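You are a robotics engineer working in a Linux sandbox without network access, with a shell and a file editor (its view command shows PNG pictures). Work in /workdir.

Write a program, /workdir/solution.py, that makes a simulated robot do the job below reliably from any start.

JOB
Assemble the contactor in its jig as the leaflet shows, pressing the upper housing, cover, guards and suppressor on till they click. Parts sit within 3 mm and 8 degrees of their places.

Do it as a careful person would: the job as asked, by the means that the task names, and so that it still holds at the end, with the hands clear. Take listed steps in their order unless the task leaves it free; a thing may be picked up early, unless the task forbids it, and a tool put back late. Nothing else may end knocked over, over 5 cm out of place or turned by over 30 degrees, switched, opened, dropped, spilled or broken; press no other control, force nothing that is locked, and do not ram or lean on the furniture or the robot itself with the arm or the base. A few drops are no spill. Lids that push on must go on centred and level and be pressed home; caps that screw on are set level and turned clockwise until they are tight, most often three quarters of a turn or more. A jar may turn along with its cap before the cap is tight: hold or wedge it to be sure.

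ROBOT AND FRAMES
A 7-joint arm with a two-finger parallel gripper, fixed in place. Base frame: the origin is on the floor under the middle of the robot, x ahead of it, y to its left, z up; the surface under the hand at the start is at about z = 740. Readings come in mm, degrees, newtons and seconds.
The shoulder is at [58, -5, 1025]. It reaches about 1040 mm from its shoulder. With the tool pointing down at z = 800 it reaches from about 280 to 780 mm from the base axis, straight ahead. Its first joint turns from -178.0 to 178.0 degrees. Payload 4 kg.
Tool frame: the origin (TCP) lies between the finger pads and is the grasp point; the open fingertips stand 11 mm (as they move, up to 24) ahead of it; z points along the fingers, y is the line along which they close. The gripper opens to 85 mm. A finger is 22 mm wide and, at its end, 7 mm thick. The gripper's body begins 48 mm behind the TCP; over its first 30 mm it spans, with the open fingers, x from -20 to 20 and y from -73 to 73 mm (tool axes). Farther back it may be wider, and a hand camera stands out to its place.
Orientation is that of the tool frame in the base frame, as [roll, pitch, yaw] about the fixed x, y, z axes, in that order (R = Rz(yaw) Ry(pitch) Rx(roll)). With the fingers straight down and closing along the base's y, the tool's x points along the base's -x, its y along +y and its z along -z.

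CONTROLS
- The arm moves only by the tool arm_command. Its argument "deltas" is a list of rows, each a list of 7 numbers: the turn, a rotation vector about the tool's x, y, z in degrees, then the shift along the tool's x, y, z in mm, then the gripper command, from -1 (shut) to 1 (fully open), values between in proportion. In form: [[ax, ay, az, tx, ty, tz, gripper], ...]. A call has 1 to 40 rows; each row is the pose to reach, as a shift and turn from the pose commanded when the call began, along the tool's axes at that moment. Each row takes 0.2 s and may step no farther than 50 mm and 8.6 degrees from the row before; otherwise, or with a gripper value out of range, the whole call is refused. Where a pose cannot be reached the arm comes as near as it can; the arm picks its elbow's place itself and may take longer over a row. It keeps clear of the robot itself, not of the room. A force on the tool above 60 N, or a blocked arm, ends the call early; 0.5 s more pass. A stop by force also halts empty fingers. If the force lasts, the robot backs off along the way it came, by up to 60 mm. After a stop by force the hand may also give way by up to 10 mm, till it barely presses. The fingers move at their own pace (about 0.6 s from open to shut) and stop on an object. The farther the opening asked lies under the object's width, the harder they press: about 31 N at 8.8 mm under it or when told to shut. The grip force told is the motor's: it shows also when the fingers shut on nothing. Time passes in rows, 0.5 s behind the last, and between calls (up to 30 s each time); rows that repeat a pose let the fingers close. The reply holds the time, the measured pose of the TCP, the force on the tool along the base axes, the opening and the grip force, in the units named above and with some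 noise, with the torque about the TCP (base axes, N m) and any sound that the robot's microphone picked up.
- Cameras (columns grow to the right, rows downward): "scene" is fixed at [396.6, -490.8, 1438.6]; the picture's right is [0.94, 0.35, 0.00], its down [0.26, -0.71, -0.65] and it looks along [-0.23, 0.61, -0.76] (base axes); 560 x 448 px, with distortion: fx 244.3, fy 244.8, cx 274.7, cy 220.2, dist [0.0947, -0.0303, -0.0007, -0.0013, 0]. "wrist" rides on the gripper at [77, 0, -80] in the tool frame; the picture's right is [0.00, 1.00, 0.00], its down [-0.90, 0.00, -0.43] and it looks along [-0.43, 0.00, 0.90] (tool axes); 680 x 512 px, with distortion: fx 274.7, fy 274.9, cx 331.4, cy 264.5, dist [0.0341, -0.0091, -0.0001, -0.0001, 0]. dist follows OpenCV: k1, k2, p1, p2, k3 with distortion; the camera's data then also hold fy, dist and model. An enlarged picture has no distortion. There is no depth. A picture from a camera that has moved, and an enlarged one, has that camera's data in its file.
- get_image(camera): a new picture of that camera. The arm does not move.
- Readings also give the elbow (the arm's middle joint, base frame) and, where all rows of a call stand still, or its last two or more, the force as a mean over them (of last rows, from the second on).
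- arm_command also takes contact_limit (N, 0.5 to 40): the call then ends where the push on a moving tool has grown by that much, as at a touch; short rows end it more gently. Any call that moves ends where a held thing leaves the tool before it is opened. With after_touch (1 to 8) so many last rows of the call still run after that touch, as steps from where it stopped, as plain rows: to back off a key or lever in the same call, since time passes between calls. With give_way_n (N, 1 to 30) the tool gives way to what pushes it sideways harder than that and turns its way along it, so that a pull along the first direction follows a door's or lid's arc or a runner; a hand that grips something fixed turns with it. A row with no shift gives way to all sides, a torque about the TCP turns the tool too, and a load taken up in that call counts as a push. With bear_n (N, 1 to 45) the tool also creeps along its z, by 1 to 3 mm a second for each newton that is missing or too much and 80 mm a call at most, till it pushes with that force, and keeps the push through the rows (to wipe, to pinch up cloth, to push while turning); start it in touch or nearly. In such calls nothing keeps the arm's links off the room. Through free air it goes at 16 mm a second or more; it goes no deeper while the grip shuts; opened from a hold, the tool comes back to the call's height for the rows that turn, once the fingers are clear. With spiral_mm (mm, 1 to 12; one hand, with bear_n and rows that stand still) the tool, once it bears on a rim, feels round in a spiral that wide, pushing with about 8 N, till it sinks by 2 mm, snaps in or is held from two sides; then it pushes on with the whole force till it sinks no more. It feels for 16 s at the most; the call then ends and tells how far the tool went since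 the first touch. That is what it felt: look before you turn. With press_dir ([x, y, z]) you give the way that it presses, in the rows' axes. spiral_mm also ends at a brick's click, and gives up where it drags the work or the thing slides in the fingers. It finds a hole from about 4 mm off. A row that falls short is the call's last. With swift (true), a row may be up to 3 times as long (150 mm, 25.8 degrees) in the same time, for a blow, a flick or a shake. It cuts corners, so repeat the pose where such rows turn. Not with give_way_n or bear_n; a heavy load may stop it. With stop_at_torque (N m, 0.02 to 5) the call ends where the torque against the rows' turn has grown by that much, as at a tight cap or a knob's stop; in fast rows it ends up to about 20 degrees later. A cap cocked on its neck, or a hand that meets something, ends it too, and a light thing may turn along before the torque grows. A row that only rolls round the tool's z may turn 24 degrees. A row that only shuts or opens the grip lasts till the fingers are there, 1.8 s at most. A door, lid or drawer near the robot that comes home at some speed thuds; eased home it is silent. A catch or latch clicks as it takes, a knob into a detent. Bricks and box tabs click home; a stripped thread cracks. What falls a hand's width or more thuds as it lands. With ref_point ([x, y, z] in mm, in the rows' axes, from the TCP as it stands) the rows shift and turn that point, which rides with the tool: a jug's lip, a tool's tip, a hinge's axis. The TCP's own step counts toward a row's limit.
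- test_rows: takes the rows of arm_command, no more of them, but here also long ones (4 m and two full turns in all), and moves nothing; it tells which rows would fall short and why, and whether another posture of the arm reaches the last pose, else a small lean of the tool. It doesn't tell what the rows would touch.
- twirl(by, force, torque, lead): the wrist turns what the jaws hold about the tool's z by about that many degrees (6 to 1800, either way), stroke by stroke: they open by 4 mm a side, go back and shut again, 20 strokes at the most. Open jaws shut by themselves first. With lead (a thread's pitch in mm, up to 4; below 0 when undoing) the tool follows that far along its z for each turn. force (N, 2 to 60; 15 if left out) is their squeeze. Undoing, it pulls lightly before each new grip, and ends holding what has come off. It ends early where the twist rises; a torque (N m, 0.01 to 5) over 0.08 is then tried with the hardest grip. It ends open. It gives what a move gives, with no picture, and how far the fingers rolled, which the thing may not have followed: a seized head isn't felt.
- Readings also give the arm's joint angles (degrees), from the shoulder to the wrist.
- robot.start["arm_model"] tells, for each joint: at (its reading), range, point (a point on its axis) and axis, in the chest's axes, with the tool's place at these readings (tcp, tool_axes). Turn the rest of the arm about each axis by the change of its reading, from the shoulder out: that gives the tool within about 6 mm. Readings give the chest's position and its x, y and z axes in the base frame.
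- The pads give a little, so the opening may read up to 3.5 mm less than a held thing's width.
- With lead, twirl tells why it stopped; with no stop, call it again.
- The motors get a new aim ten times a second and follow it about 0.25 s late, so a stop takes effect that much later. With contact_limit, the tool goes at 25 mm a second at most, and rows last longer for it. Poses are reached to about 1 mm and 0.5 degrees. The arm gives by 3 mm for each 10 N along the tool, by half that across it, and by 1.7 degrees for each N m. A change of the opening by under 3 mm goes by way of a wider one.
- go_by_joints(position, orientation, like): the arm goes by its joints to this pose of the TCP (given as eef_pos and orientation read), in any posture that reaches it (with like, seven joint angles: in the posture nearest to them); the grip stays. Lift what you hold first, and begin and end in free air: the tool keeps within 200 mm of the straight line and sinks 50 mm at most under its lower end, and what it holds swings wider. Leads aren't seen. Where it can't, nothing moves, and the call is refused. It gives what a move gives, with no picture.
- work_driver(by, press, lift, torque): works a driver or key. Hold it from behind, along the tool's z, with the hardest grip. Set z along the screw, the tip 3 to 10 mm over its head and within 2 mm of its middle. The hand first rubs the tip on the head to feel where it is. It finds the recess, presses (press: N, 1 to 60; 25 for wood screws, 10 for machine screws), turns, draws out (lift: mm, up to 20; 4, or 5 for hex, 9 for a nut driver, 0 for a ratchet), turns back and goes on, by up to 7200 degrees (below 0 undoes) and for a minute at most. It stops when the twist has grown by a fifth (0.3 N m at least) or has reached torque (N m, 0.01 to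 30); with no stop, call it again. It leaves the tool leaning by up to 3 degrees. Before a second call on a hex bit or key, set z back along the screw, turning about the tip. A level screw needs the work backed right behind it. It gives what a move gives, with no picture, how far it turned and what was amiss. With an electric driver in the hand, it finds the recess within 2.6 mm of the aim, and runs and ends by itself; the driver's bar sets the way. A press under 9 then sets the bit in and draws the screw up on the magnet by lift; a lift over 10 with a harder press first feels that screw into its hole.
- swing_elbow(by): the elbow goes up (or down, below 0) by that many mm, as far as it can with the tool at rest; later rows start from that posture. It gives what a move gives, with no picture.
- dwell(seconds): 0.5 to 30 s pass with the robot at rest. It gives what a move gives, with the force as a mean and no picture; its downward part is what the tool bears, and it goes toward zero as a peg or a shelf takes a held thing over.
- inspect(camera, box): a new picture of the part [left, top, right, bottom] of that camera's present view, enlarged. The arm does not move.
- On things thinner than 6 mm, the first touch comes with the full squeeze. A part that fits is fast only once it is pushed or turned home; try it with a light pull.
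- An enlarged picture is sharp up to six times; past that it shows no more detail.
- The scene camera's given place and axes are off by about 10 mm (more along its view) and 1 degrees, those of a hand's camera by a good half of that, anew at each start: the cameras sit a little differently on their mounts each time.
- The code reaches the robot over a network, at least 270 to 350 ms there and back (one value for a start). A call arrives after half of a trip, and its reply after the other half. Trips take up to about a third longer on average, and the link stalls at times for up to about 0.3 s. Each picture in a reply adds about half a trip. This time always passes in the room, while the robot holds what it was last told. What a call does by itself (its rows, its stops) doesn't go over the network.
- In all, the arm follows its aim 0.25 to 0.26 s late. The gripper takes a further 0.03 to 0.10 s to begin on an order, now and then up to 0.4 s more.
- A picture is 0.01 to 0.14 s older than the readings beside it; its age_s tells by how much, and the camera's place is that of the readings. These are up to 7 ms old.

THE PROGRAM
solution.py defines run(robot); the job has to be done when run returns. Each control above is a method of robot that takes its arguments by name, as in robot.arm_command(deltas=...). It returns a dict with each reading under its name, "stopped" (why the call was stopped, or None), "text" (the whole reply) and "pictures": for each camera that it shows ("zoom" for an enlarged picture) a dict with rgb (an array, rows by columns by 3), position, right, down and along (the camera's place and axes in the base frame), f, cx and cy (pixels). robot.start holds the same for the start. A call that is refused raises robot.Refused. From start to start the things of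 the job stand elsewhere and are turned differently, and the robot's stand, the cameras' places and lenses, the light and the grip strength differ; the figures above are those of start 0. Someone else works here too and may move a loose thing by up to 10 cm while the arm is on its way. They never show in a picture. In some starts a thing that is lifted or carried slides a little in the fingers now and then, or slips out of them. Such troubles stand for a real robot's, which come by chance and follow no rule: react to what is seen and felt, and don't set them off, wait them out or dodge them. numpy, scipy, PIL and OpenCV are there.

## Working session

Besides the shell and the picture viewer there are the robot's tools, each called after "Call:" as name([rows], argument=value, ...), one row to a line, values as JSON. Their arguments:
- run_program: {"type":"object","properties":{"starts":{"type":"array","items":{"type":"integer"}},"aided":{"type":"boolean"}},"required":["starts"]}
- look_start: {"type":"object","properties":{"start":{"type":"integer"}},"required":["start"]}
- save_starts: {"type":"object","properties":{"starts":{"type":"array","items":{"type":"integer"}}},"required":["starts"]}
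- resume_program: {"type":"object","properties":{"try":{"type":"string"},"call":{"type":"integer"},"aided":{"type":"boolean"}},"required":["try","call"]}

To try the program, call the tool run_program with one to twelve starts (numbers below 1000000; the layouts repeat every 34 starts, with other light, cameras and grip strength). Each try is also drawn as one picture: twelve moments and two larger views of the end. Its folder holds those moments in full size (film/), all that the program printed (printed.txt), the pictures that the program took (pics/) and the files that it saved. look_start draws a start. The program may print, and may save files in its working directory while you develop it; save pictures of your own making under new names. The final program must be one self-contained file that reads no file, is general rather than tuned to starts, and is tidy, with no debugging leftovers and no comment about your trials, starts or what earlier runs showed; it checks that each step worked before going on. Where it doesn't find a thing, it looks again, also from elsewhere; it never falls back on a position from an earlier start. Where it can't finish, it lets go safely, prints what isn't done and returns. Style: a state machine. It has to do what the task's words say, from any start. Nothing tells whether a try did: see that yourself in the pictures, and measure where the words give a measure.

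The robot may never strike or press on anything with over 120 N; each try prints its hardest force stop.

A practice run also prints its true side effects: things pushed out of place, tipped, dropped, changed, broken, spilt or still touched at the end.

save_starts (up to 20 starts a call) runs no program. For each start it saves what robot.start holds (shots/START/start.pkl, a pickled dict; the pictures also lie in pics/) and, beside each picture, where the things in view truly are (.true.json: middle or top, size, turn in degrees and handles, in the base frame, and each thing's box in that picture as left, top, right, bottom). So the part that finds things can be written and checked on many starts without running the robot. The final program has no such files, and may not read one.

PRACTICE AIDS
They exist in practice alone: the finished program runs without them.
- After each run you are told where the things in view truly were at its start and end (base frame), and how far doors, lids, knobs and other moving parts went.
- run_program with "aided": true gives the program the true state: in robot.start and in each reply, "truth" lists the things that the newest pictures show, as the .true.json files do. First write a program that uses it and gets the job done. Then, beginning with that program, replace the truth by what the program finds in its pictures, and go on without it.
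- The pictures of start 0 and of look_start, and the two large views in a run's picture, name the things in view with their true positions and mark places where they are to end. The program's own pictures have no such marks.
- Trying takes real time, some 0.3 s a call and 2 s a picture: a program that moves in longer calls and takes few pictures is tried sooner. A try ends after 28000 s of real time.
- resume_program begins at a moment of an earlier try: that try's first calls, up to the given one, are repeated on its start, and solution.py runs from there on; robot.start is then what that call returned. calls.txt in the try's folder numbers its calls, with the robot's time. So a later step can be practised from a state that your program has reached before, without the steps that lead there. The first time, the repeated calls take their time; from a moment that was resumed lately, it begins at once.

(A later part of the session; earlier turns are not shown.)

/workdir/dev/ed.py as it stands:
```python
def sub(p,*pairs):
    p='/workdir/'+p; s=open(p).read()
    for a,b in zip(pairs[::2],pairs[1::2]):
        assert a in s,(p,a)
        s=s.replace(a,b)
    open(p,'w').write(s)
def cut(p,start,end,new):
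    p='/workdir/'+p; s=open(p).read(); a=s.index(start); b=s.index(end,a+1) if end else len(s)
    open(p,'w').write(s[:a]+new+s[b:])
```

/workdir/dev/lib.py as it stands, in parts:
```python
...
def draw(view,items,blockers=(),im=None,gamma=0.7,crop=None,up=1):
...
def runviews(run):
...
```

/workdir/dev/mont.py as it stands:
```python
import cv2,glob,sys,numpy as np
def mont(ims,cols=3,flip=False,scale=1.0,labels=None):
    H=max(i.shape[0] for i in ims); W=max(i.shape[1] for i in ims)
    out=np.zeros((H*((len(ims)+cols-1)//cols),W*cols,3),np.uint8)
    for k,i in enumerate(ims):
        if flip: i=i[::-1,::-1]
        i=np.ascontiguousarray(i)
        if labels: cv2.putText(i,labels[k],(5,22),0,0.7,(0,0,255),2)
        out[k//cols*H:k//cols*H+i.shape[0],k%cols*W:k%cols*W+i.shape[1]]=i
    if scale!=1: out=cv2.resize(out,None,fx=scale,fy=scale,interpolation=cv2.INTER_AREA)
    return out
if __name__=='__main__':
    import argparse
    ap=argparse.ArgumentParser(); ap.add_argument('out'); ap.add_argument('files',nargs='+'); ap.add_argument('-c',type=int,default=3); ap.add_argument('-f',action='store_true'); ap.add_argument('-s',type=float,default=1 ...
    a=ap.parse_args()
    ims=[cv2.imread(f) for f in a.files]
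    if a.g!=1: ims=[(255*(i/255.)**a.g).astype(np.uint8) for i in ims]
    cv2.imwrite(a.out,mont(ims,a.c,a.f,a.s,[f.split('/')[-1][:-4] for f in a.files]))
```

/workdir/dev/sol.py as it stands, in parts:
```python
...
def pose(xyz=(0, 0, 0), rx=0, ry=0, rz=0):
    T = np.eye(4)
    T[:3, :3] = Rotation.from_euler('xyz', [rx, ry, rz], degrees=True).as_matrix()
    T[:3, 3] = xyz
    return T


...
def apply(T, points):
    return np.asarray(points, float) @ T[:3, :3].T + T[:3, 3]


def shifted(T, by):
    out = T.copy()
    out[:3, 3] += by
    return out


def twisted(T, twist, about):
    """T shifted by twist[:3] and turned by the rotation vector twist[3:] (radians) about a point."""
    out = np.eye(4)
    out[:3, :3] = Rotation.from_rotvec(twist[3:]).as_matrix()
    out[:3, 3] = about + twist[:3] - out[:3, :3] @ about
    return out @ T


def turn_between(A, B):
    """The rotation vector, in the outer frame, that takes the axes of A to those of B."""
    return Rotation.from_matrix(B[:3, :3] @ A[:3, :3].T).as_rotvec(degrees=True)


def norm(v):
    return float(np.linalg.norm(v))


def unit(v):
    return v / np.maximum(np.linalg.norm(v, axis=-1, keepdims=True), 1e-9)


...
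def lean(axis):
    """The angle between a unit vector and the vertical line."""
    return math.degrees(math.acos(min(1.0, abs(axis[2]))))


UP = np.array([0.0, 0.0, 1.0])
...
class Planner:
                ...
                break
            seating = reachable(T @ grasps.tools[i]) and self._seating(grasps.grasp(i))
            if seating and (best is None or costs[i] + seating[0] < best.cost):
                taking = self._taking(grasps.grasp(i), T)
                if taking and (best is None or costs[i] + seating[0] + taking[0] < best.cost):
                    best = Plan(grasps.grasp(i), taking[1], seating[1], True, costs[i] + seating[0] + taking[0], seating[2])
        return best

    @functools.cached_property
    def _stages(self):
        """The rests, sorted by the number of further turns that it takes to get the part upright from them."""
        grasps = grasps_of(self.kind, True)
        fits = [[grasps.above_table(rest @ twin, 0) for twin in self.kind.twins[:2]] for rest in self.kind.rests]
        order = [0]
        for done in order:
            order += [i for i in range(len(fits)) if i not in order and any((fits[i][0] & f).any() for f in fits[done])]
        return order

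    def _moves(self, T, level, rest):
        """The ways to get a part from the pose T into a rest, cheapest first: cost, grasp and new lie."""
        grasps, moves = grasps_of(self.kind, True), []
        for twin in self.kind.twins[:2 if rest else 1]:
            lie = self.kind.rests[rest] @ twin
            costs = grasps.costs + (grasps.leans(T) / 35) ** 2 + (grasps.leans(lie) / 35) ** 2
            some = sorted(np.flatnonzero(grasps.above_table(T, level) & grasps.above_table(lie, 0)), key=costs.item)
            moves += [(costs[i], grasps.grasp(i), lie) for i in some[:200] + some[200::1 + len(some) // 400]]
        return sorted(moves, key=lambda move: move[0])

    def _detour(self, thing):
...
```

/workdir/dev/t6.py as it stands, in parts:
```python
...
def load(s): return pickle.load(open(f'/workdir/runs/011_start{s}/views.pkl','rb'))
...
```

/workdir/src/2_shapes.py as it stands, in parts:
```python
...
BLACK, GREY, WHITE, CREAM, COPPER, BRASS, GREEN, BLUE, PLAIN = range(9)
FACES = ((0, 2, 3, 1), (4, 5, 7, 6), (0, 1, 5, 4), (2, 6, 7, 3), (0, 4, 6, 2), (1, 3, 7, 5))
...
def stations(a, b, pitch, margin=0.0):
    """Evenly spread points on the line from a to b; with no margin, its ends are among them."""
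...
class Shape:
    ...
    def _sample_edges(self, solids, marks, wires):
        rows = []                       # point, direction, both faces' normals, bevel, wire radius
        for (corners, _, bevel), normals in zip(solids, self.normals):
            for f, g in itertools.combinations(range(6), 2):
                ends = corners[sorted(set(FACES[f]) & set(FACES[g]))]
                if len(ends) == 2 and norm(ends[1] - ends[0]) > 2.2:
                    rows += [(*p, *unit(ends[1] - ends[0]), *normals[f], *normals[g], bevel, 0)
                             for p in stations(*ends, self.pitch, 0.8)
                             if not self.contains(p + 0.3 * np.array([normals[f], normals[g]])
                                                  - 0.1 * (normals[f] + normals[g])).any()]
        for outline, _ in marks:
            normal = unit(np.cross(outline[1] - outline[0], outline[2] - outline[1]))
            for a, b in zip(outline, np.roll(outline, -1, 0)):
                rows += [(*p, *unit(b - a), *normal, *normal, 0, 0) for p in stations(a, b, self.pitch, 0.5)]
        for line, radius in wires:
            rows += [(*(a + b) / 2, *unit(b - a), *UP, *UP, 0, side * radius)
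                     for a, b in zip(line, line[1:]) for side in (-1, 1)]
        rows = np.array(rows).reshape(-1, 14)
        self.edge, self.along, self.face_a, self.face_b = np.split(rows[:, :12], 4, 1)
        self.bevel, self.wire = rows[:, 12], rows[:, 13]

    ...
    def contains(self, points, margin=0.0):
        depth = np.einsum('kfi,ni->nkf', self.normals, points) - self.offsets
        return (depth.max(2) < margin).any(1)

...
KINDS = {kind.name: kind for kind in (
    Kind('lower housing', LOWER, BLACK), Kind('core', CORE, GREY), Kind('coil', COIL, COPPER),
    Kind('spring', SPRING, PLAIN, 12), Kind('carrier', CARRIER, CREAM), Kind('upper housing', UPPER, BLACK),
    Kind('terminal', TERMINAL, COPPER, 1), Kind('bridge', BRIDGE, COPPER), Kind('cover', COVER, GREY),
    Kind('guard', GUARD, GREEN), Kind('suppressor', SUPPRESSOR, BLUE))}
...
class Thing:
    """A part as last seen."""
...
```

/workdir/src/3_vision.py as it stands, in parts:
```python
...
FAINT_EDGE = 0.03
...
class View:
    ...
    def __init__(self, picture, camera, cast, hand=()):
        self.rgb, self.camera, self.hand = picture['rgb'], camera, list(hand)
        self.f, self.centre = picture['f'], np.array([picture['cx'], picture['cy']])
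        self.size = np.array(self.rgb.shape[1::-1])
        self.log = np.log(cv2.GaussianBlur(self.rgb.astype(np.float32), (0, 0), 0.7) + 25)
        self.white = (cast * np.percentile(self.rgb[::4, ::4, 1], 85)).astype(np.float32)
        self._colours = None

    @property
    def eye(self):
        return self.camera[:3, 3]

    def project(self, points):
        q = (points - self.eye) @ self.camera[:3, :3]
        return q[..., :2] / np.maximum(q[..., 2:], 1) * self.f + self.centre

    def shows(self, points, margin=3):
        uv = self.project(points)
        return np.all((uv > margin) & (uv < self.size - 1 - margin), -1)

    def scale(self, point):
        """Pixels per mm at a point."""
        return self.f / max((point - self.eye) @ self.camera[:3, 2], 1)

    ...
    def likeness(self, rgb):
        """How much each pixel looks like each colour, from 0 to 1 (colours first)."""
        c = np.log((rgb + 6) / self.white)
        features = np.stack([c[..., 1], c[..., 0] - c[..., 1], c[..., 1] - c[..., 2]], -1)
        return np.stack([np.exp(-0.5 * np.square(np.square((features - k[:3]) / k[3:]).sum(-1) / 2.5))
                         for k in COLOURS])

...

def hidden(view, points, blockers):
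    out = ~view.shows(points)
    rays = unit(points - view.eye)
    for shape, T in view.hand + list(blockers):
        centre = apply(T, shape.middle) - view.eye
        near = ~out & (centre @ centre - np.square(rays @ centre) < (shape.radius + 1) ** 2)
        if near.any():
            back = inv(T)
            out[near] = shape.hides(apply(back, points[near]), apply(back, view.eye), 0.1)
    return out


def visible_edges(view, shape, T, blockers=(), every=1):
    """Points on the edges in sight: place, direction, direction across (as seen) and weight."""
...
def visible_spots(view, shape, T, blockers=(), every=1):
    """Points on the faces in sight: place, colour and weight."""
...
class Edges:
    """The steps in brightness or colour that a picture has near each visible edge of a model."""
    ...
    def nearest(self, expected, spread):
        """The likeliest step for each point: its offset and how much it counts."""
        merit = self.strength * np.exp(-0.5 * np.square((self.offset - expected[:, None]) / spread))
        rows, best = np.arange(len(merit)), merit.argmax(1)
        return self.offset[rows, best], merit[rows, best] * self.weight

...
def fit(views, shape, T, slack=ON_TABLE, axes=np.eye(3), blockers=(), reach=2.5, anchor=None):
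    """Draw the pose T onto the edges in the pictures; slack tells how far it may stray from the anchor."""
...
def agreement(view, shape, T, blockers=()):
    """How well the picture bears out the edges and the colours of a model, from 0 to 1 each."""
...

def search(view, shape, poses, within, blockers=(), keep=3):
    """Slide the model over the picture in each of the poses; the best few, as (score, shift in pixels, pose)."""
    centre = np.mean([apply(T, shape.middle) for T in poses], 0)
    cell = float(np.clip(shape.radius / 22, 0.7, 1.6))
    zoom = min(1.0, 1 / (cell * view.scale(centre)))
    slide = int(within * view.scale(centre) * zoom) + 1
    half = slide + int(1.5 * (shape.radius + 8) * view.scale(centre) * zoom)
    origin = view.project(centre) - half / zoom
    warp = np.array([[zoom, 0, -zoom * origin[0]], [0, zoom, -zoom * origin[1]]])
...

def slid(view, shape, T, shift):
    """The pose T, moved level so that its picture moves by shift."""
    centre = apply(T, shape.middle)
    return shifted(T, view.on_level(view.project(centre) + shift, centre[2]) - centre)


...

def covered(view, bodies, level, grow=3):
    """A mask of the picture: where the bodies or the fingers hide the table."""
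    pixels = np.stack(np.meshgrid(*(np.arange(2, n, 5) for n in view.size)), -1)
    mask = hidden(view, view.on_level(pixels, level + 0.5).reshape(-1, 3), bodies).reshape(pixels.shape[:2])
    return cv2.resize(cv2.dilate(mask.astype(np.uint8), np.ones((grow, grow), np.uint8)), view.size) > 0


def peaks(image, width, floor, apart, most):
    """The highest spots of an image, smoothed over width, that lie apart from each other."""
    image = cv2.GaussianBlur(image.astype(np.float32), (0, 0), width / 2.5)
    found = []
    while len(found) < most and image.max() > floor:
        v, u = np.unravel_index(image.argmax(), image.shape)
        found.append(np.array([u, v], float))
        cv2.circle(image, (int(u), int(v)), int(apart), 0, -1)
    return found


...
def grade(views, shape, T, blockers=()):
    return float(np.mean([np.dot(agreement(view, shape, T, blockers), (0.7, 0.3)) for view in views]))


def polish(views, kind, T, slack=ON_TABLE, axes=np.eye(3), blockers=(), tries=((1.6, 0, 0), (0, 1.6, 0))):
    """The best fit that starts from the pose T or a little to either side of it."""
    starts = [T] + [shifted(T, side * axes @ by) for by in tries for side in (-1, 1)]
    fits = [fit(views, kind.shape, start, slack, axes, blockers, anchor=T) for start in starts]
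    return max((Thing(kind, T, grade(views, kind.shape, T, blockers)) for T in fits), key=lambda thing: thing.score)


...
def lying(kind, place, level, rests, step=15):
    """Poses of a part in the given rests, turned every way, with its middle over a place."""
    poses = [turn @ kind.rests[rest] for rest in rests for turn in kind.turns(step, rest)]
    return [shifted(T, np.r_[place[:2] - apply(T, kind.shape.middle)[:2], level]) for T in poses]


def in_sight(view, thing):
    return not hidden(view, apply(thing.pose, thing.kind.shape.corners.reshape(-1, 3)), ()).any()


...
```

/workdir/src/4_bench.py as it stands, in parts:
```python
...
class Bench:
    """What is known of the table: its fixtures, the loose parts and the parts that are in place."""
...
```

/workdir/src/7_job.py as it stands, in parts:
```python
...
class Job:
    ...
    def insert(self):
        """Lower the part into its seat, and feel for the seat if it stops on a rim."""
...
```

View /tmp/m.png

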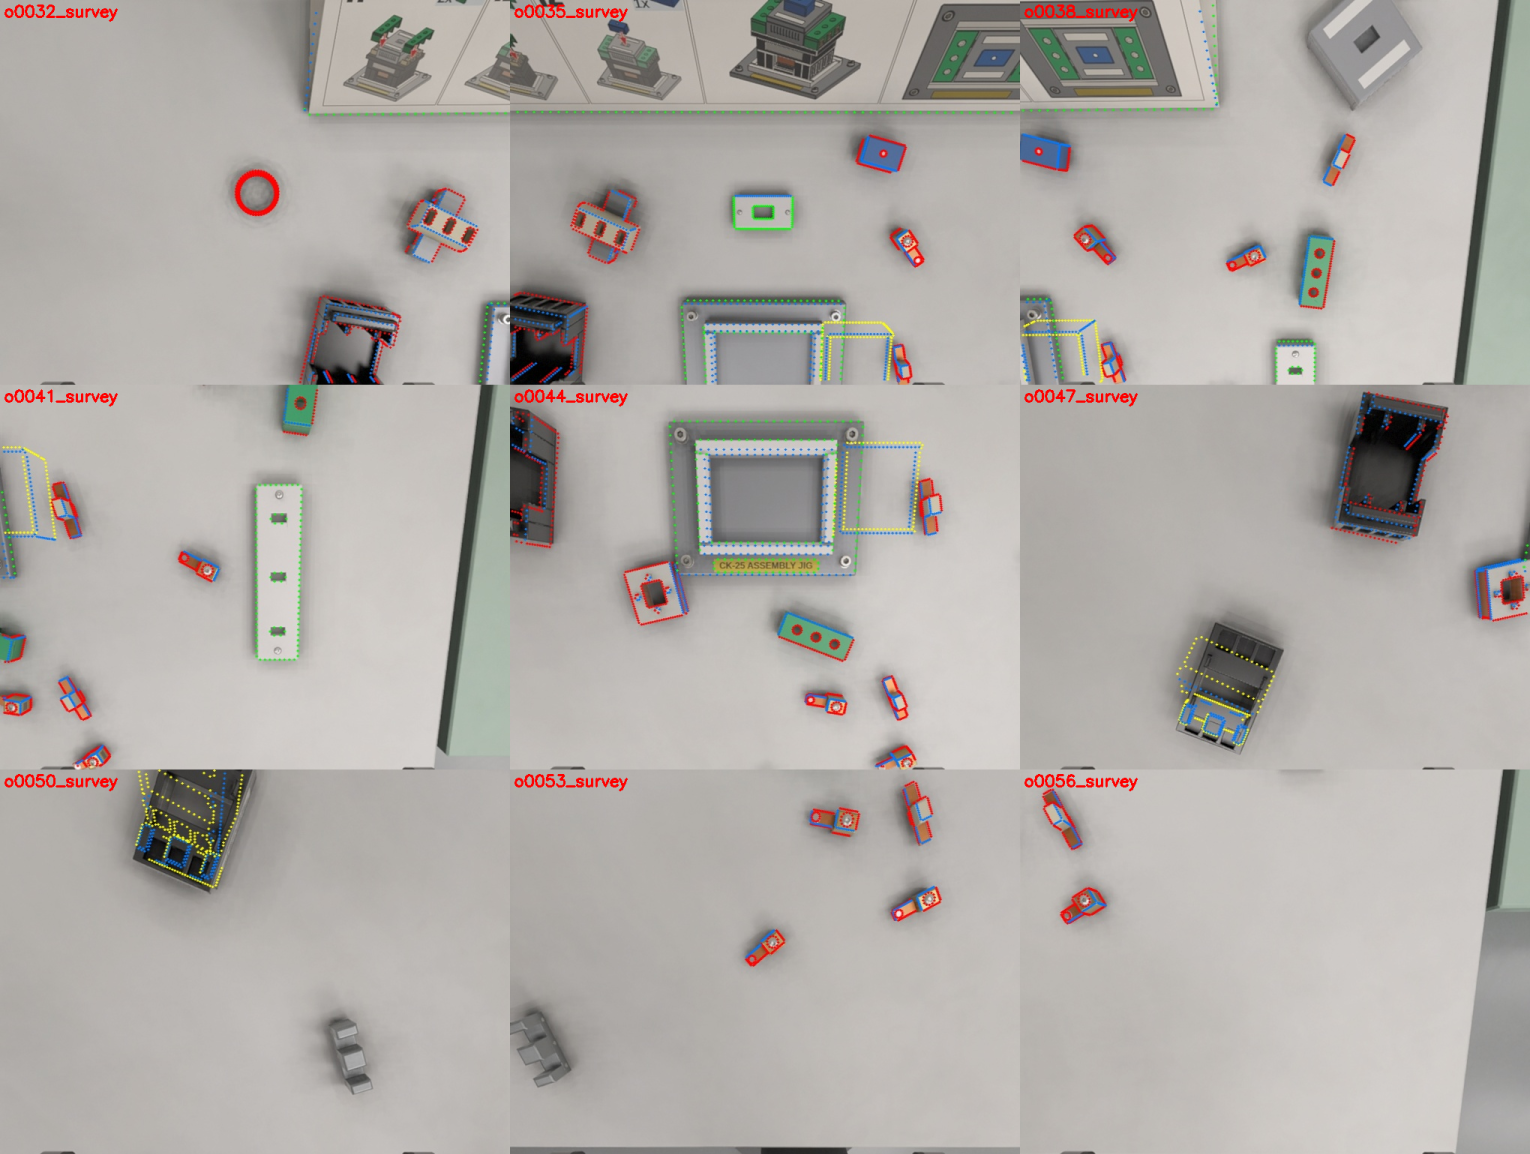

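```bash
cd /workdir && cat > dev/t20.py <<'E'
from lib import *
V=runviews('022_start10')
v=V[50]; print(v.info['truth'], v.size, v.f)
k=KINDS['core']
tr=v.info['truth']; tr=tr['things'] if isinstance(tr,dict) else tr
q=[q for q in tr if 'core' in q['name']][0]
T=pose((*q['centre'][:2],v.info['jig'][2,3]),rz=q['yaw'])
p=polish([v],k,T); print(p.score,agreement(v,k.shape,p.pose),p.middle,q)
t=time.time(); r=search(v,k.shape,lying(k,p.middle,740,[0]),20); print(time.time()-t,[(round(s,2),sh) for s,sh,_ in r])
t=time.time(); r=search(v,k.shape,lying(k,p.middle,740,[1,2,3]),20); print(time.time()-t,[(round(s,2),sh) for s,sh,_ in r])
ims=[draw(v,[p.body],crop=10,up=4),draw(v,[],up=4)]
u,w=v.project(p.middle)*4; h=ims[0].shape[0]; ims[1]=cv2.getRectSubPix(ims[1],(h,h),(u,w))
v=V[47]; k=KINDS['upper housing']; tr=v.info['truth']; tr=tr['things'] if isinstance(tr,dict) else tr
q=[q for q in tr if 'upper' in q['name']][0]
T=pose((*q['centre'][:2],v.info['jig'][2,3]),rz=q['yaw'])
p=polish([v],k,T); print(p.score,agreement(v,k.shape,p.pose),p.middle,q)
a=draw(v,[p.body],crop=5,up=2.6); u,w=v.project(p.middle)*2.6; h=a.shape[0]
ims+=[a,cv2.getRectSubPix(draw(v,[],up=2.6),(h,h),(u,w))]
cv2.imwrite('/tmp/m.png',mont(ims,2))
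E
python dev/t20.py 2>&1 | cut -c1-700; ls runs/011_start1 runs/021_start0 | grep -v jpg
```

```text
[{'name': 'lower housing', 'centre': [659.0, 251.0, 763.0], 'size': [76.0, 54.0, 46.0], 'yaw': 171.0, 'tilt': 0, 'foot_top_z': [740.0, 786.0]}, {'name': 'magnet core', 'centre': [342.0, 250.0, 755.0], 'size': [52.0, 16.0, 30.0], 'yaw': -162.0, 'tilt': 0, 'foot_top_z': [740.0, 770.0]}, {'name': 'copper coil', 'centre': [582.0, 154.0, 751.0], 'size': [34.0, 38.0, 23.0], 'yaw': 102.0, 'tilt': 0, 'foot_top_z': [740.0, 763.0]}, {'name': 'contact carrier', 'centre': [755.0, 188.0, 757.0], 'size': [52.0, 42.0, 33.0], 'yaw': -25.0, 'tilt': 0, 'foot_top_z': [740.0, 773.0]}, {'name': 'brass terminal', 'centre': [498.0, 26.0, 748.0], 'size': [30.0, 11.0, 17.0], 'yaw': -100.0, 'tilt': 0, 'foot_top_z': [
0.5442902574130625 (np.float64(0.47560496195931484), np.float64(0.7045559468051403)) [341.9  249.67 755.61] {'name': 'magnet core', 'centre': [342.0, 250.0, 755.0], 'size': [52.0, 16.0, 30.0], 'yaw': -162.0, 'tilt': 0, 'foot_top_z': [740.0, 770.0]}
0.04703712463378906 [(0.63, array([-7.31, -9.75])), (0.53, array([-14.62,  -7.31])), (0.53, array([-14.62,  -9.75]))]
0.143721342086792 [(0.71, array([-17.13, -24.47])), (0.69, array([-14.68, -24.47])), (0.64, array([-12.24, -36.71]))]
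0.6444847508966483 (np.float64(0.6489405316764829), np.float64(0.6340879290770343)) [508.27 361.23 758.62] {'name': 'upper housing', 'centre': [508.0, 361.0, 758.0], 'size': [90.0, 54.0, 36.0], 'yaw': -22.0, 'tilt': 0, 'foot_top_z': [740.0, 776.0]}
runs/011_start1:
calls.txt
film
film.png
pics
printed.txt
solution.py
views.pkl

runs/021_start0:
calls.txt
ck.pkl
film
film.png
log.txt
pics
printed.txt
solution.py
views.pkl
```

View /tmp/m.png

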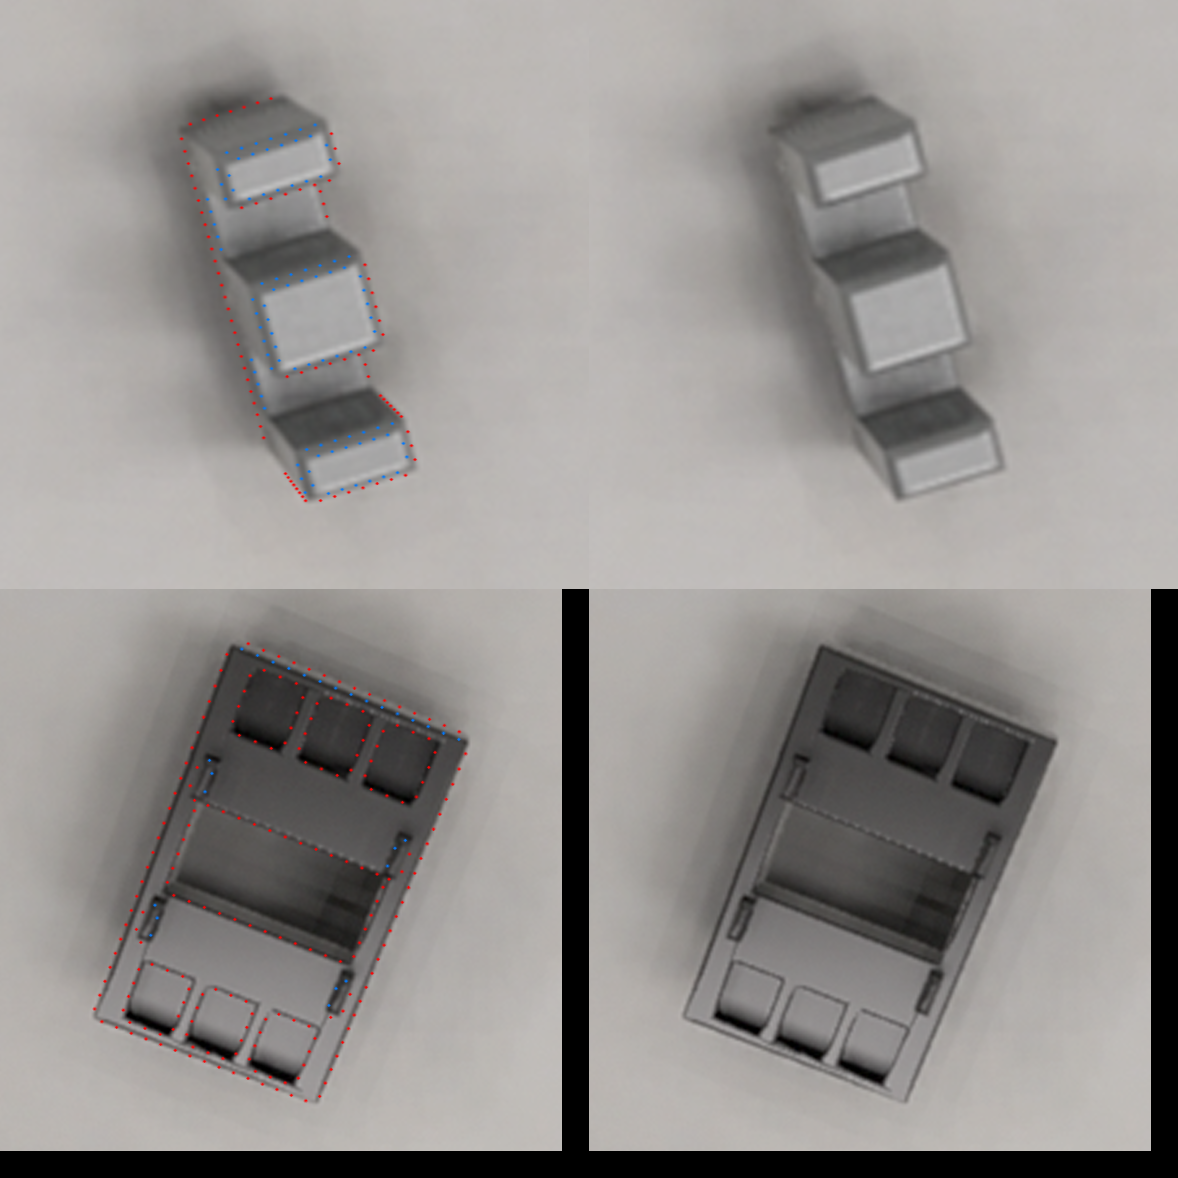

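```bash
cd /workdir && cp -r src /workdir/dev/src_022 && python - <<'E'
import sys; sys.path.insert(0,'dev')
from ed import *
# concave edges
cut('src/2_shapes.py',"        for (corners, _, bevel), normals in zip(solids, self.normals):","        for outline, _ in marks:\n            normal",'''        for (corners, _, bevel), normals in zip(solids, self.normals):
            for f, g in itertools.combinations(range(6), 2):
                ends, a, b = corners[sorted(set(FACES[f]) & set(FACES[g]))], normals[f], normals[g]
                if len(ends) == 2 and norm(ends[1] - ends[0]) > 2.2:
                    for p in stations(*ends, self.pitch, 0.8):
                        on_a, on_b, beyond = self.contains(p + [0.2 * a - 0.1 * b, 0.2 * b - 0.1 * a, 0.3 * (a + b)])
                        if not (on_a or on_b):
                            rows.append((*p, *unit(ends[1] - ends[0]), *a, *b, bevel, 0))
                        elif beyond and on_a != on_b:       # the block stands on a wider one: an inner corner
                            rows.append((*p, *unit(ends[1] - ends[0]), *(-a if on_a else a), *(-b if on_b else b), 0, 0))
''')
cut('src/3_vision.py',"def search(","def slid(",'''def search(view, shape, poses, within, blockers=(), keep=3, spins=(0,), axis=UP):
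    """Slide the model over the picture in each of the poses, spun about an axis by each of the spins.

    The best few are given as (score, shift in pixels, pose).
    """
    centre = np.mean([apply(T, shape.middle) for T in poses], 0)
    cell = float(np.clip(shape.radius / 20, 0.8, 2.2))
    zoom = min(1.0, 1 / (cell * view.scale(centre)))
    slide = int(within * view.scale(centre) * zoom) + 1
    half = slide + int(1.5 * (shape.radius + 8) * view.scale(centre) * zoom)
    origin = view.project(centre) - half / zoom
    warp = np.array([[zoom, 0, -zoom * origin[0]], [0, zoom, -zoom * origin[1]]])
    rgb = cv2.warpAffine(cv2.GaussianBlur(view.rgb, (0, 0), 0.45 / zoom), warp, (2 * half + 1,) * 2,
                         borderMode=cv2.BORDER_REPLICATE).astype(np.float32)
    log = np.log(rgb + 25)
    gx, gy = cv2.Sobel(log, -1, 1, 0) / 4, cv2.Sobel(log, -1, 0, 1) / 4
    total = np.sqrt((gx * gx + gy * gy).mean(2)) + 1e-6
    maps = []
    for angle in np.arange(12) * math.pi / 12:
        part = np.sqrt(np.square(gx * math.cos(angle) + gy * math.sin(angle)).mean(2))
        strength = (part / total) ** 8 * total ** 2 / (total ** 2 + (3 * FAINT_EDGE) ** 2)
        maps.append(cv2.GaussianBlur(strength, (0, 0), 0.8) * 1.3)
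    windows = sliding_window_view(np.concatenate([maps, view.likeness(rgb)]), (2 * slide + 1,) * 2, (1, 2))
    turns = [twisted(np.eye(4), np.r_[0, 0, 0, math.radians(spin) * axis], centre) for spin in spins]
    found = []
    for T in poses:
        point, along, _, weight = visible_edges(view, shape, T, blockers, 2)
        if len(point) < 8:
            continue
        spot, colour, facing = visible_spots(view, shape, T, blockers, 4)
        facing = facing / np.sqrt(np.bincount(colour, facing)[colour]) if len(spot) else facing
        weight = np.r_[0.75 * weight / weight.sum(), 0.25 * facing / facing.sum()].astype(np.float32)
        tries = []
        for turn in turns:
            uv = view.project(apply(turn, np.r_[point, spot]))
            run = view.project(apply(turn, point + along)) - uv[:len(point)]
            layer = np.r_[np.round(np.arctan2(run[:, 0], -run[:, 1]) * 12 / math.pi).astype(int) % 12, 12 + colour]
            u, v = np.clip(np.round((uv - origin) * zoom).astype(int) - slide, 0, windows.shape[1] - 1).T
            score = np.tensordot(weight / weight.sum(), windows[layer, v, u], 1)
            v, u = np.unravel_index(score.argmax(), score.shape)
            tries.append((float(score[v, u]), (np.array([u, v]) - slide) / zoom, turn @ T))
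        found.append(max(tries, key=lambda f: f[0]))
    return sorted(found, key=lambda f: -f[0])[:keep]


''')
cut('src/3_vision.py',"def covered(","def peaks(",'''def covered(view, bodies, grow=0.0):
    """A mask of the picture: where the bodies are, and so many pixels round them."""
    mask = np.zeros(view.size[::-1], np.uint8)
    for shape, T in bodies:
        for corners in apply(T, shape.corners):
            if ((corners - view.eye) @ view.camera[:3, 2]).min() > 5:
                cv2.fillConvexPoly(mask, cv2.convexHull(np.round(view.project(corners)).astype(np.int32)), 1)
    return cv2.distanceTransform(1 - mask, cv2.DIST_L2, 3) <= grow


''')
sub('src/3_vision.py',"""        self._colours = None

""","""
""","""    @property
    def colours(self):
        if self._colours is None:
            self._colours = self.likeness(cv2.GaussianBlur(self.rgb.astype(np.float32), (0, 0), 0.8))
        return self._colours
""","""    @functools.cached_property
    def colours(self):
        return self.likeness(cv2.GaussianBlur(self.rgb.astype(np.float32), (0, 0), 0.8))

    @functools.cached_property
    def lines(self):
        \"\"\"The sharp edges in the picture, one pixel wide, each with a strength from 0 to 1.\"\"\"
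        gx, gy = cv2.Sobel(self.log, -1, 1, 0) / 4, cv2.Sobel(self.log, -1, 0, 1) / 4
        slope = np.sqrt((gx * gx + gy * gy).mean(2))
        sharp = slope - cv2.GaussianBlur(slope, (0, 0), 3)
        thin = cv2.Canny((gx * 1000).astype(np.int16), (gy * 1000).astype(np.int16), 30, 30, L2gradient=True) > 0
        return np.where(thin & (sharp > FAINT_EDGE / 2), sharp / (np.abs(sharp) + FAINT_EDGE), 0).astype(np.float32)
""")
E
cat > dev/t21.py <<'E'
from lib import *
ims=[]
for run,n in (('022_start10',47),('022_start10',38),('022_start1',44),('022_start7',41),('022_start0',35),('022_start2',44)):
    V=runviews(run); v=V[min(V,key=lambda k:abs(k-n))]
    im=draw(v,[]); L=v.lines; im[L>0]=np.c_[255*(1-L[L>0]),0*L[L>0],255*L[L>0]]; ims.append(im)
cv2.imwrite('/tmp/m.png',mont(ims,3,scale=0.8))
E
python dev/t21.py
```

```text
(no output)
```

View /tmp/m.png

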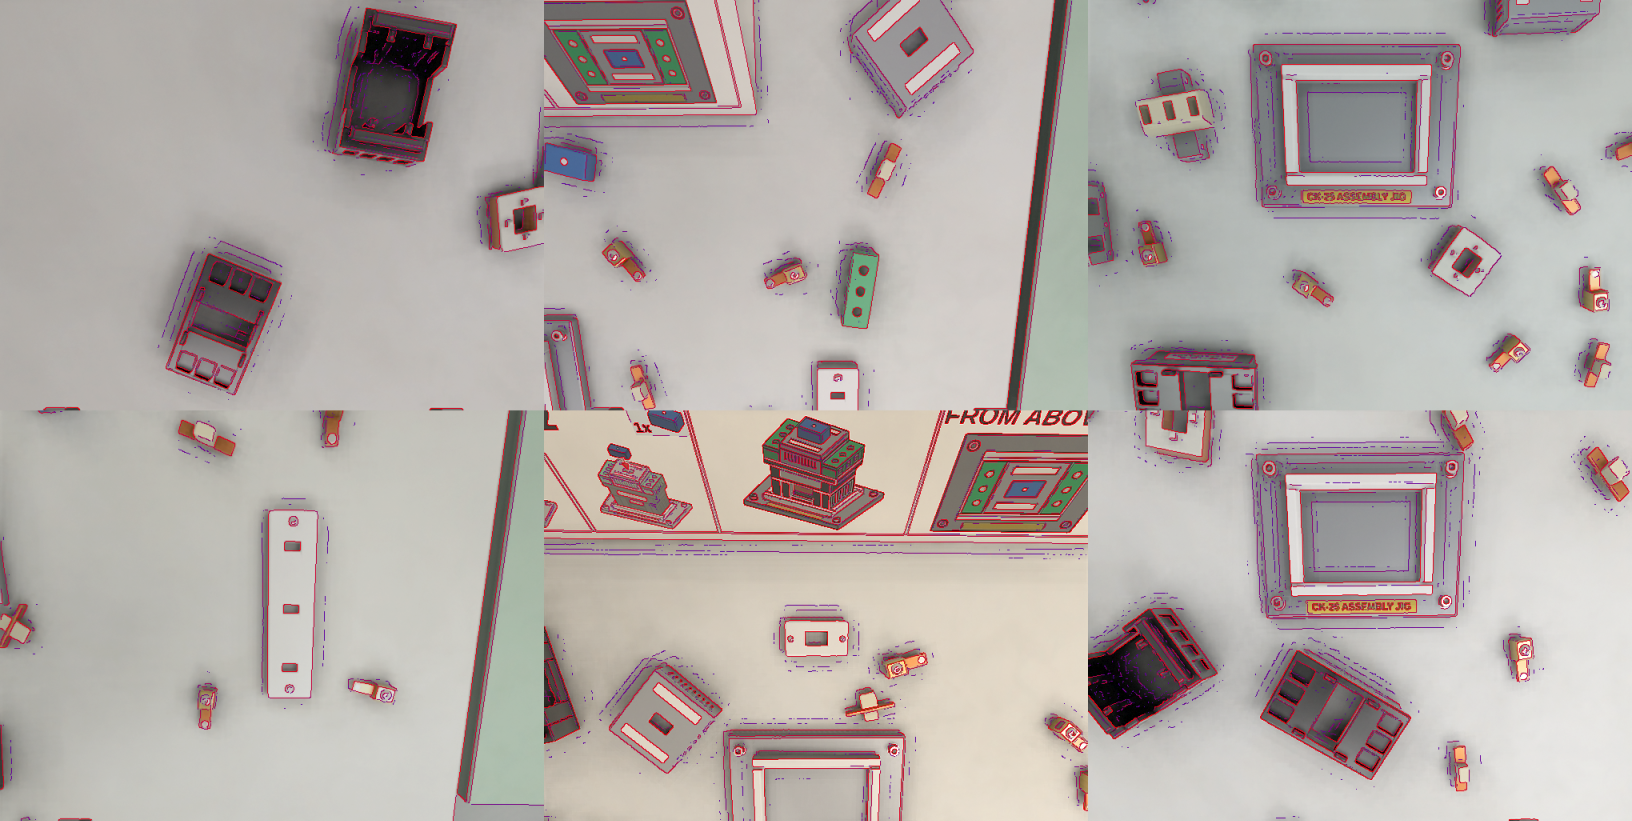

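```bash
cd /workdir && python - <<'E'
import sys; sys.path.insert(0,'dev')
from ed import *
cut('src/3_vision.py','''        """The sharp edges in the picture, one''','def hidden(','''        """A mask of the clear edges in the picture, one pixel wide."""
        gx, gy = ((cv2.Sobel(self.log, -1, *order) * 250).astype(np.int16) for order in ((1, 0), (0, 1)))
        return cv2.Canny(gx, gy, 2000 * FAINT_EDGE, 4000 * FAINT_EDGE, L2gradient=True) > 0


''')
E
cat > dev/t22.py <<'E'
# dataset of hypotheses: pickles (run, n, true kind, hypothesis kind, rest, pose, search score, is_true, others)
from lib import *
cv2.setNumThreads(1)
NAME={'lower':'lower housing','upper':'upper housing','core':'core','coil':'coil','spring':'spring','carrier':'carrier','terminal':'terminal','bridge':'bridge','cover':'cover','guard':'guard','suppressor':'suppressor'}
def kind_of(n):
    for k in NAME:
        if k in n: return KINDS[NAME[k]]
def truths(v):
    tr=v.info['truth'] or []; tr=tr['things'] if isinstance(tr,dict) else tr
    return [(kind_of(q['name']),q) for q in tr if kind_of(q['name']) and 'centre' in q]
if __name__=='__main__':
  out=[]; rng=np.random.default_rng(0)
  for run in sys.argv[2:]:
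    V=runviews(run); cnt={}
    for n,v in V.items():
        if v.info['state'] not in('SURVEY','SEEK','MEASURE'): continue
        b=Bench(v.info['jig']); fixed=b.fixtures+[(KINDS[a].shape,T) for a,T in v.info['seated']]
        for k,q in truths(v):
            if q['tilt']>3 or q['foot_top_z'][0]>741: continue
            best=None
            for yaw in (0,180)[:3-min(2,len(k.twins))]:
                T=pose((0,0,b.level),rz=q['yaw']+yaw); T=shifted(T,np.r_[q['centre'][:2]-apply(T,k.shape.middle)[:2],0])
                if in_sight(v,Thing(k,T)):
                    p=polish([v],k,T); best=p if best is None or p.score>best.score else best
            if best is None: continue
            key=(k.name,v.info['state']=='MEASURE'); cnt[key]=cnt.get(key,0)+1
            if cnt[key]>2: continue
            H=[]
            for k2 in KINDS.values():
                if not 0.3<k2.shape.radius/k.shape.radius<2: continue
                for r in range(len(k2.rests)):
                    if k2 is not k and r and k2.colour not in(BLACK,GREY,PLAIN,k.colour): continue
                    place=best.middle+rng.normal(0,3,3)
                    for s,sh,T in search(v,k2.shape,lying(k2,place,b.level,[r]),14,fixed,1,(-5,0,5)):
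                        T=fit([v],k2.shape,slid(v,k2.shape,T,sh),blockers=fixed); H.append((k2.name,r,T,s))
            out.append(dict(run=run,n=n,kind=k.name,true=best.pose,H=H))
  pickle.dump(out,open(sys.argv[1],'wb')); print(len(out))
E
export OMP_NUM_THREADS=1 OPENBLAS_NUM_THREADS=1; time (python dev/t22.py /tmp/h1.pkl 022_start0 022_start1 022_start2 & sleep 3; python dev/t22.py /tmp/h2.pkl 022_start5 022_start7 022_start10; wait)
```

```text
73
79
real	4m20.259s
user	8m4.081s
sys	0m5.047s
```

```bash
cd /workdir && cp /tmp/h1.pkl /tmp/h2.pkl dev/ && cat > dev/t23.py <<'E'
from lib import *
from t22 import truths
D=pickle.load(open('dev/h1.pkl','rb'))+pickle.load(open('dev/h2.pkl','rb'))
def feats(v,k,T,fixed):
    sh=k.shape; sc=v.scale(apply(T,sh.middle))
    e,c=agreement(v,sh,T,fixed)
    d=cv2.distanceTransform(1-covered(v,[(sh,T)]).astype(np.uint8),cv2.DIST_L2,3)
    L=v.lines&(d<7*sc)&~(covered(v,fixed+v.hand,2+1.0*sc)&(d>0))
    inside=(L&(d<1.5+0.5*sc)).sum()/(L.sum()+1)
    p,a,_,w=visible_edges(v,sh,T,fixed); m=np.ones(v.size[::-1],np.uint8)
    for A,B in zip(v.project(p-a*sh.pitch*.7),v.project(p+a*sh.pitch*.7)): cv2.line(m,tuple(np.round(A).astype(int)),tuple(np.round(B).astype(int)),0)
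    near=cv2.distanceTransform(m,cv2.DIST_L2,3)
    expl=(L&(near<1.1+0.25*sc)).sum()/(L.sum()+1)
    # outline support
    ed=Edges(v,sh,T,3*max(.35,1/sc),fixed)
    if len(ed.point)<10: return [0]*6
    mer=ed.nearest(np.zeros(len(ed.point)),max(.35,1/sc)*1.5)[1]
    din=cv2.distanceTransform((d==0).astype(np.uint8),cv2.DIST_L2,3); u,w_=v.project(ed.point).round().astype(int).T; sil=din[w_,u]<1.5+0.8*sc
    return [e,c,inside,expl,mer[sil].sum()/(ed.weight[sil].sum()+1e-6),mer[~sil].sum()/(ed.weight[~sil].sum()+1e-6)]
def same(k,A,B): return min(np.abs(apply(A@t,k.shape.bounds)-apply(B,k.shape.bounds)).max() for t in k.twins)<2.5 or (k.shape.see_through and norm(apply(A,k.shape.middle)-apply(B,k.shape.middle))<2.5 and lean(A[:3,2])<10)
R=[]; run=None
for i,d in enumerate(D):
    if d['run']!=run: run=d['run']; V=runviews(run)
    v=V[d['n']]; b=Bench(v.info['jig']); fixed=b.fixtures+[(KINDS[a].shape,T) for a,T in v.info['seated']]; k=KINDS[d['kind']]
    R.append((i,d['kind'],v.info['state'],d['kind'],-1,True,0,feats(v,k,d['true'],fixed)))
    for n,r,T,s in d['H']:
        ok=n==d['kind'] and same(k,T,d['true'])
        if ok or s>0.3: R.append((i,d['kind'],v.info['state'],n,r,ok,s,feats(v,KINDS[n],T,fixed)))
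    v.__dict__.pop('colours',None)
pickle.dump(R,open('dev/R.pkl','wb'))
E
export OMP_NUM_THREADS=1 OPENBLAS_NUM_THREADS=1; time python dev/t23.py; cat > dev/t24.py <<'E'
import pickle,numpy as np
np.set_printoptions(precision=2,suppress=True,linewidth=200)
R=pickle.load(open('dev/R.pkl','rb'))
X=np.array([r[7] for r in R]); y=np.array([r[5] for r in R]); I=np.array([r[0] for r in R]); rest=np.array([r[4] for r in R])
print(len(R),y.sum(),'search found true',sum((y&(I==i)&(rest>=0)).any() for i in set(I)),'of',len(set(I)))
print('missed',[(i,R[np.flatnonzero(I==i)[0]][1:3]) for i in map(int,set(I)) if not (y&(I==i)&(rest>=0)).any()])
for k in sorted(set(r[1] for r in R)):
    m=y&(rest<0)&np.array([r[1]==k for r in R]); print('%-14s'%k,m.sum(),'min',X[m].min(0),'mean',X[m].mean(0))
from scipy.optimize import minimize
for cols in ([0,1],[0,1,2],[0,1,3],[0,1,2,3],[1,2,3,4,5]):
    A=np.c_[X[:,cols],np.ones(len(X))]; s=2*y-1
    w=minimize(lambda w:np.logaddexp(0,-s*(A@w)).sum()+0.003*w[:-1]@w[:-1],np.zeros(A.shape[1])).x
    z=X[:,cols]@w[:-1]/w[:-1].sum(); t=np.array([z[y&(I==i)].max() for i in set(I)]); f=np.array([z[~y&(I==i)].max(initial=0) for i in set(I)])
    print(cols,w[:-1]/w[:-1].sum(),'thr %.2f'%(-w[-1]/w[:-1].sum()),'loss %.0f'%np.logaddexp(0,-s*(A@w)).sum(),'true pct',np.percentile(t,[0,2,10,50]),'false',np.percentile(f,[50,90,98,100]),'margin',np.percentile(t-f,[0,2,10,50]))
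E
python dev/t24.py
```

```text
Traceback (most recent call last):
  File "/workdir/dev/t23.py", line 28, in <module>
    if ok or s>0.3: R.append((i,d['kind'],v.info['state'],n,r,ok,s,feats(v,KINDS[n],T,fixed)))
                                                                   ~~~~~^^^^^^^^^^^^^^^^^^^^
  File "/workdir/dev/t23.py", line 18, in feats
    din=cv2.distanceTransform((d==0).astype(np.uint8),cv2.DIST_L2,3); u,w_=v.project(ed.point).round().astype(int).T; sil=din[w_,u]<1.5+0.8*sc
                                                                                                                          ~~~^^^^^^
IndexError: index 513 is out of bounds for axis 0 with size 513

real	0m57.842s
user	0m54.049s
sys	0m1.566s
Traceback (most recent call last):
  File "/workdir/dev/t24.py", line 3, in <module>
    R=pickle.load(open('dev/R.pkl','rb'))
                  ~~~~^^^^^^^^^^^^^^^^^^
FileNotFoundError: [Errno 2] No such file or directory: 'dev/R.pkl'
```

```bash
cd /workdir && sed -i 's/u,w_=v.project(ed.point).round().astype(int).T/u,w_=np.clip(v.project(ed.point).round().astype(int),0,v.size-1).T/' dev/t23.py && export OMP_NUM_THREADS=1 OPENBLAS_NUM_THREADS=1; time python dev/t23.py; python dev/t24.py
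```

```text
3546 295 search found true 143 of 152
missed [(4, ('spring', 'SURVEY')), (6, ('spring', 'SURVEY')), (9, ('upper housing', 'SURVEY')), (29, ('lower housing', 'SURVEY')), (49, ('upper housing', 'MEASURE')), (63, ('lower housing', 'SURVEY')), (68, ('lower housing', 'MEASURE')), (135, ('lower housing', 'MEASURE')), (139, ('core', 'SEEK'))]
bridge         22 min [0.45 0.46 0.71 0.5  0.5  0.57] mean [0.63 0.82 0.85 0.68 0.67 0.67]
carrier        17 min [0.51 0.56 0.81 0.45 0.43 0.69] mean [0.65 0.77 0.89 0.6  0.61 0.76]
coil           15 min [0.51 0.79 0.87 0.56 0.45 0.65] mean [0.59 0.88 0.93 0.73 0.56 0.72]
core           15 min [0.46 0.55 0.77 0.54 0.49 0.53] mean [0.58 0.72 0.9  0.64 0.62 0.61]
cover          15 min [0.58 0.78 0.81 0.49 0.41 0.71] mean [0.65 0.92 0.93 0.67 0.57 0.76]
guard          2 min [0.7  0.78 0.83 0.5  0.72 0.66] mean [0.71 0.88 0.89 0.59 0.73 0.73]
lower housing  15 min [0.51 0.4  0.86 0.35 0.61 0.54] mean [0.61 0.78 0.95 0.46 0.75 0.61]
spring         14 min [0.66 0.66 0.78 0.58 0.48 0.56] mean [0.81 0.81 0.86 0.75 0.61 0.64]
terminal       22 min [0.48 0.38 0.78 0.42 0.53 0.63] mean [0.66 0.79 0.9  0.61 0.69 0.71]
upper housing  15 min [0.61 0.31 0.9  0.4  0.69 0.62] mean [0.69 0.74 0.98 0.56 0.78 0.73]
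[0, 1] [0.8 0.2] thr 0.60 loss 186 true pct [0.45 0.53 0.59 0.68] false [0.51 0.64 0.68 0.77] margin [-0.07  0.02  0.05  0.15]
[0, 1, 2] [0.69 0.16 0.15] thr 0.64 loss 180 true pct [0.5  0.57 0.64 0.71] false [0.56 0.68 0.71 0.79] margin [-0.    0.02  0.04  0.14]
[0, 1, 3] [0.59 0.17 0.24] thr 0.58 loss 140 true pct [0.5  0.54 0.59 0.67] false [0.48 0.6  0.65 0.77] margin [-0.02  0.03  0.07  0.18]
[0, 1, 2, 3] [0.48 0.14 0.16 0.22] thr 0.63 loss 135 true pct [0.54 0.59 0.64 0.71] false [0.54 0.64 0.69 0.78] margin [0.02 0.03 0.07 0.16]
[1, 2, 3, 4, 5] [0.13 0.12 0.26 0.26 0.23] thr 0.63 loss 124 true pct [0.58 0.6  0.65 0.71] false [0.53 0.65 0.69 0.73] margin [0.03 0.03 0.07 0.17]
real	2m59.557s
user	2m53.290s
sys	0m1.538s
```

```bash
cd /workdir && cat >> dev/t24.py <<'E'
z=X[:,:4]@[.5,.15,.12,.23]
import collections
seen=collections.Counter()
for j in np.argsort(-z*~y)[:150]:
    r=R[j]; key=(r[1],r[3],r[4]); seen[key]+=1
    if seen[key]==1: print(r[:5],'%.2f vs %.2f'%(z[j],z[y&(I==r[0])].max()),X[j,:4])
print(seen.most_common(12))
E
python dev/t24.py | tail -n +18 | cut -c1-600 | head -34; cat > dev/t25.py <<'E'
from lib import *
D=pickle.load(open('dev/h1.pkl','rb'))+pickle.load(open('dev/h2.pkl','rb'))
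ims=[]
for i in (4,9,29,49,68,139):
    d=D[i]; v=runviews(d['run'])[d['n']]; k=KINDS[d['kind']]; h=[h for h in d['H'] if h[:2]==(k.name,0)][0]
    print(i,d['kind'],apply(h[2],k.shape.middle)-apply(d['true'],k.shape.middle),turn_between(h[2],d['true']),h[3],grade([v],k.shape,h[2]),grade([v],k.shape,d['true']))
    im=draw(v,[]); im[v.lines]=(0,255,255)
    up=420/(2*(k.shape.radius+8)*v.scale(apply(d['true'],k.shape.middle)))
    ims.append(draw(v,[(k.shape,d['true'],(0,200,0)),(k.shape,h[2])],im=im,crop=6,up=up))
cv2.imwrite('/tmp/m.png',mont(ims,3))
E
python dev/t25.py
```

```text
(4, 'spring', 'SURVEY', 'spring', 0) 0.78 vs 0.82 [0.77 0.77 0.87 0.74]
(13, 'bridge', 'SURVEY', 'bridge', 4) 0.73 vs 0.81 [0.58 0.95 0.92 0.83]
(81, 'terminal', 'SURVEY', 'terminal', 4) 0.70 vs 0.77 [0.66 0.75 0.88 0.66]
(4, 'spring', 'SURVEY', 'spring', 1) 0.68 vs 0.82 [0.62 0.62 0.83 0.76]
(83, 'upper housing', 'SURVEY', 'lower housing', 3) 0.66 vs 0.78 [0.7  0.97 0.98 0.19]
(5, 'coil', 'SURVEY', 'coil', 3) 0.65 vs 0.78 [0.65 0.75 0.89 0.47]
(3, 'terminal', 'SURVEY', 'spring', 1) 0.64 vs 0.72 [0.52 0.52 0.95 0.85]
(13, 'bridge', 'SURVEY', 'bridge', 3) 0.63 vs 0.81 [0.45 0.83 0.84 0.79]
(3, 'terminal', 'SURVEY', 'terminal', 3) 0.63 vs 0.72 [0.6  0.47 0.88 0.64]
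(79, 'lower housing', 'SURVEY', 'upper housing', 3) 0.62 vs 0.69 [0.69 0.84 0.89 0.21]
(29, 'lower housing', 'SURVEY', 'lower housing', 0) 0.62 vs 0.65 [0.54 0.81 0.92 0.54]
(13, 'bridge', 'SURVEY', 'bridge', 1) 0.62 vs 0.81 [0.52 0.59 0.87 0.74]
(9, 'upper housing', 'SURVEY', 'upper housing', 0) 0.61 vs 0.72 [0.54 0.85 0.93 0.46]
(13, 'bridge', 'SURVEY', 'terminal', 0) 0.59 vs 0.81 [0.41 0.79 0.88 0.68]
(127, 'terminal', 'SURVEY', 'terminal', 1) 0.58 vs 0.73 [0.47 0.74 0.86 0.58]
(9, 'upper housing', 'SURVEY', 'upper housing', 3) 0.58 vs 0.72 [0.55 0.89 0.97 0.25]
(83, 'upper housing', 'SURVEY', 'spring', 1) 0.58 vs 0.78 [0.57 0.57 0.68 0.55]
(63, 'lower housing', 'SURVEY', 'spring', 1) 0.58 vs 0.60 [0.63 0.63 0.54 0.43]
(8, 'bridge', 'SURVEY', 'terminal', 4) 0.57 vs 0.78 [0.51 0.56 0.76 0.61]
(14, 'lower housing', 'SEEK', 'lower housing', 3) 0.56 vs 0.71 [0.58 0.92 0.91 0.11]
(3, 'terminal', 'SURVEY', 'bridge', 1) 0.56 vs 0.72 [0.55 0.35 0.89 0.54]
(136, 'upper housing', 'SEEK', 'lower housing', 0) 0.56 vs 0.77 [0.39 0.95 0.92 0.48]
(81, 'terminal', 'SURVEY', 'bridge', 4) 0.55 vs 0.77 [0.48 0.33 0.92 0.66]
(3, 'terminal', 'SURVEY', 'bridge', 3) 0.55 vs 0.72 [0.57 0.32 0.73 0.55]
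(101, 'bridge', 'MEASURE', 'coil', 3) 0.55 vs 0.70 [0.45 0.81 0.76 0.47]
(64, 'core', 'SURVEY', 'core', 3) 0.54 vs 0.69 [0.44 0.82 0.92 0.38]
(59, 'bridge', 'SURVEY', 'spring', 1) 0.54 vs 0.70 [0.38 0.38 0.91 0.81]
(14, 'lower housing', 'SEEK', 'lower housing', 2) 0.54 vs 0.71 [0.51 0.96 0.82 0.19]
(33, 'cover', 'SURVEY', 'core', 1) 0.54 vs 0.75 [0.4  0.89 0.88 0.44]
(136, 'upper housing', 'SEEK', 'lower housing', 2) 0.53 vs 0.77 [0.46 0.95 0.9  0.21]
(11, 'carrier', 'SURVEY', 'spring', 1) 0.53 vs 0.69 [0.47 0.47 0.72 0.61]
(2, 'cover', 'SURVEY', 'cover', 3) 0.53 vs 0.80 [0.39 0.76 0.98 0.46]
(40, 'core', 'SURVEY', 'core', 1) 0.53 vs 0.61 [0.42 0.72 0.9  0.46]
(81, 'terminal', 'SURVEY', 'terminal', 2) 0.53 vs 0.77 [0.44 0.67 0.83 0.46]
4 spring [ 2.91 -1.8  -0.02] [ 0.04  0.02 25.15] 0.6383635401725769 0.7736370639696896 0.8211446182587566
9 upper housing [ 2.66 -0.14 -0.  ] [0.01 0.01 0.07] 0.7823591232299805 0.6326656310644174 0.7367278182429252
29 lower housing [ 3.24 -0.04 -0.03] [ -0.01  -0.12 179.8 ] 0.7821913361549377 0.6176217567144391 0.6395192527301538
49 upper housing [1.96 0.02 0.07] [ 0.05 -0.    3.3 ] 0.7420573234558105 0.4692204195907243 0.6485807404924945
68 lower housing [ 2.5   0.83 -0.14] [   0.1     0.23 -179.89] 0.7420161366462708 0.603798138873228 0.6560598989178391
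139 core [6.42 1.96 0.  ] [   0.01    0.   -179.45] 0.588071882724762 0.4746273226621091 0.5876882149525235
```

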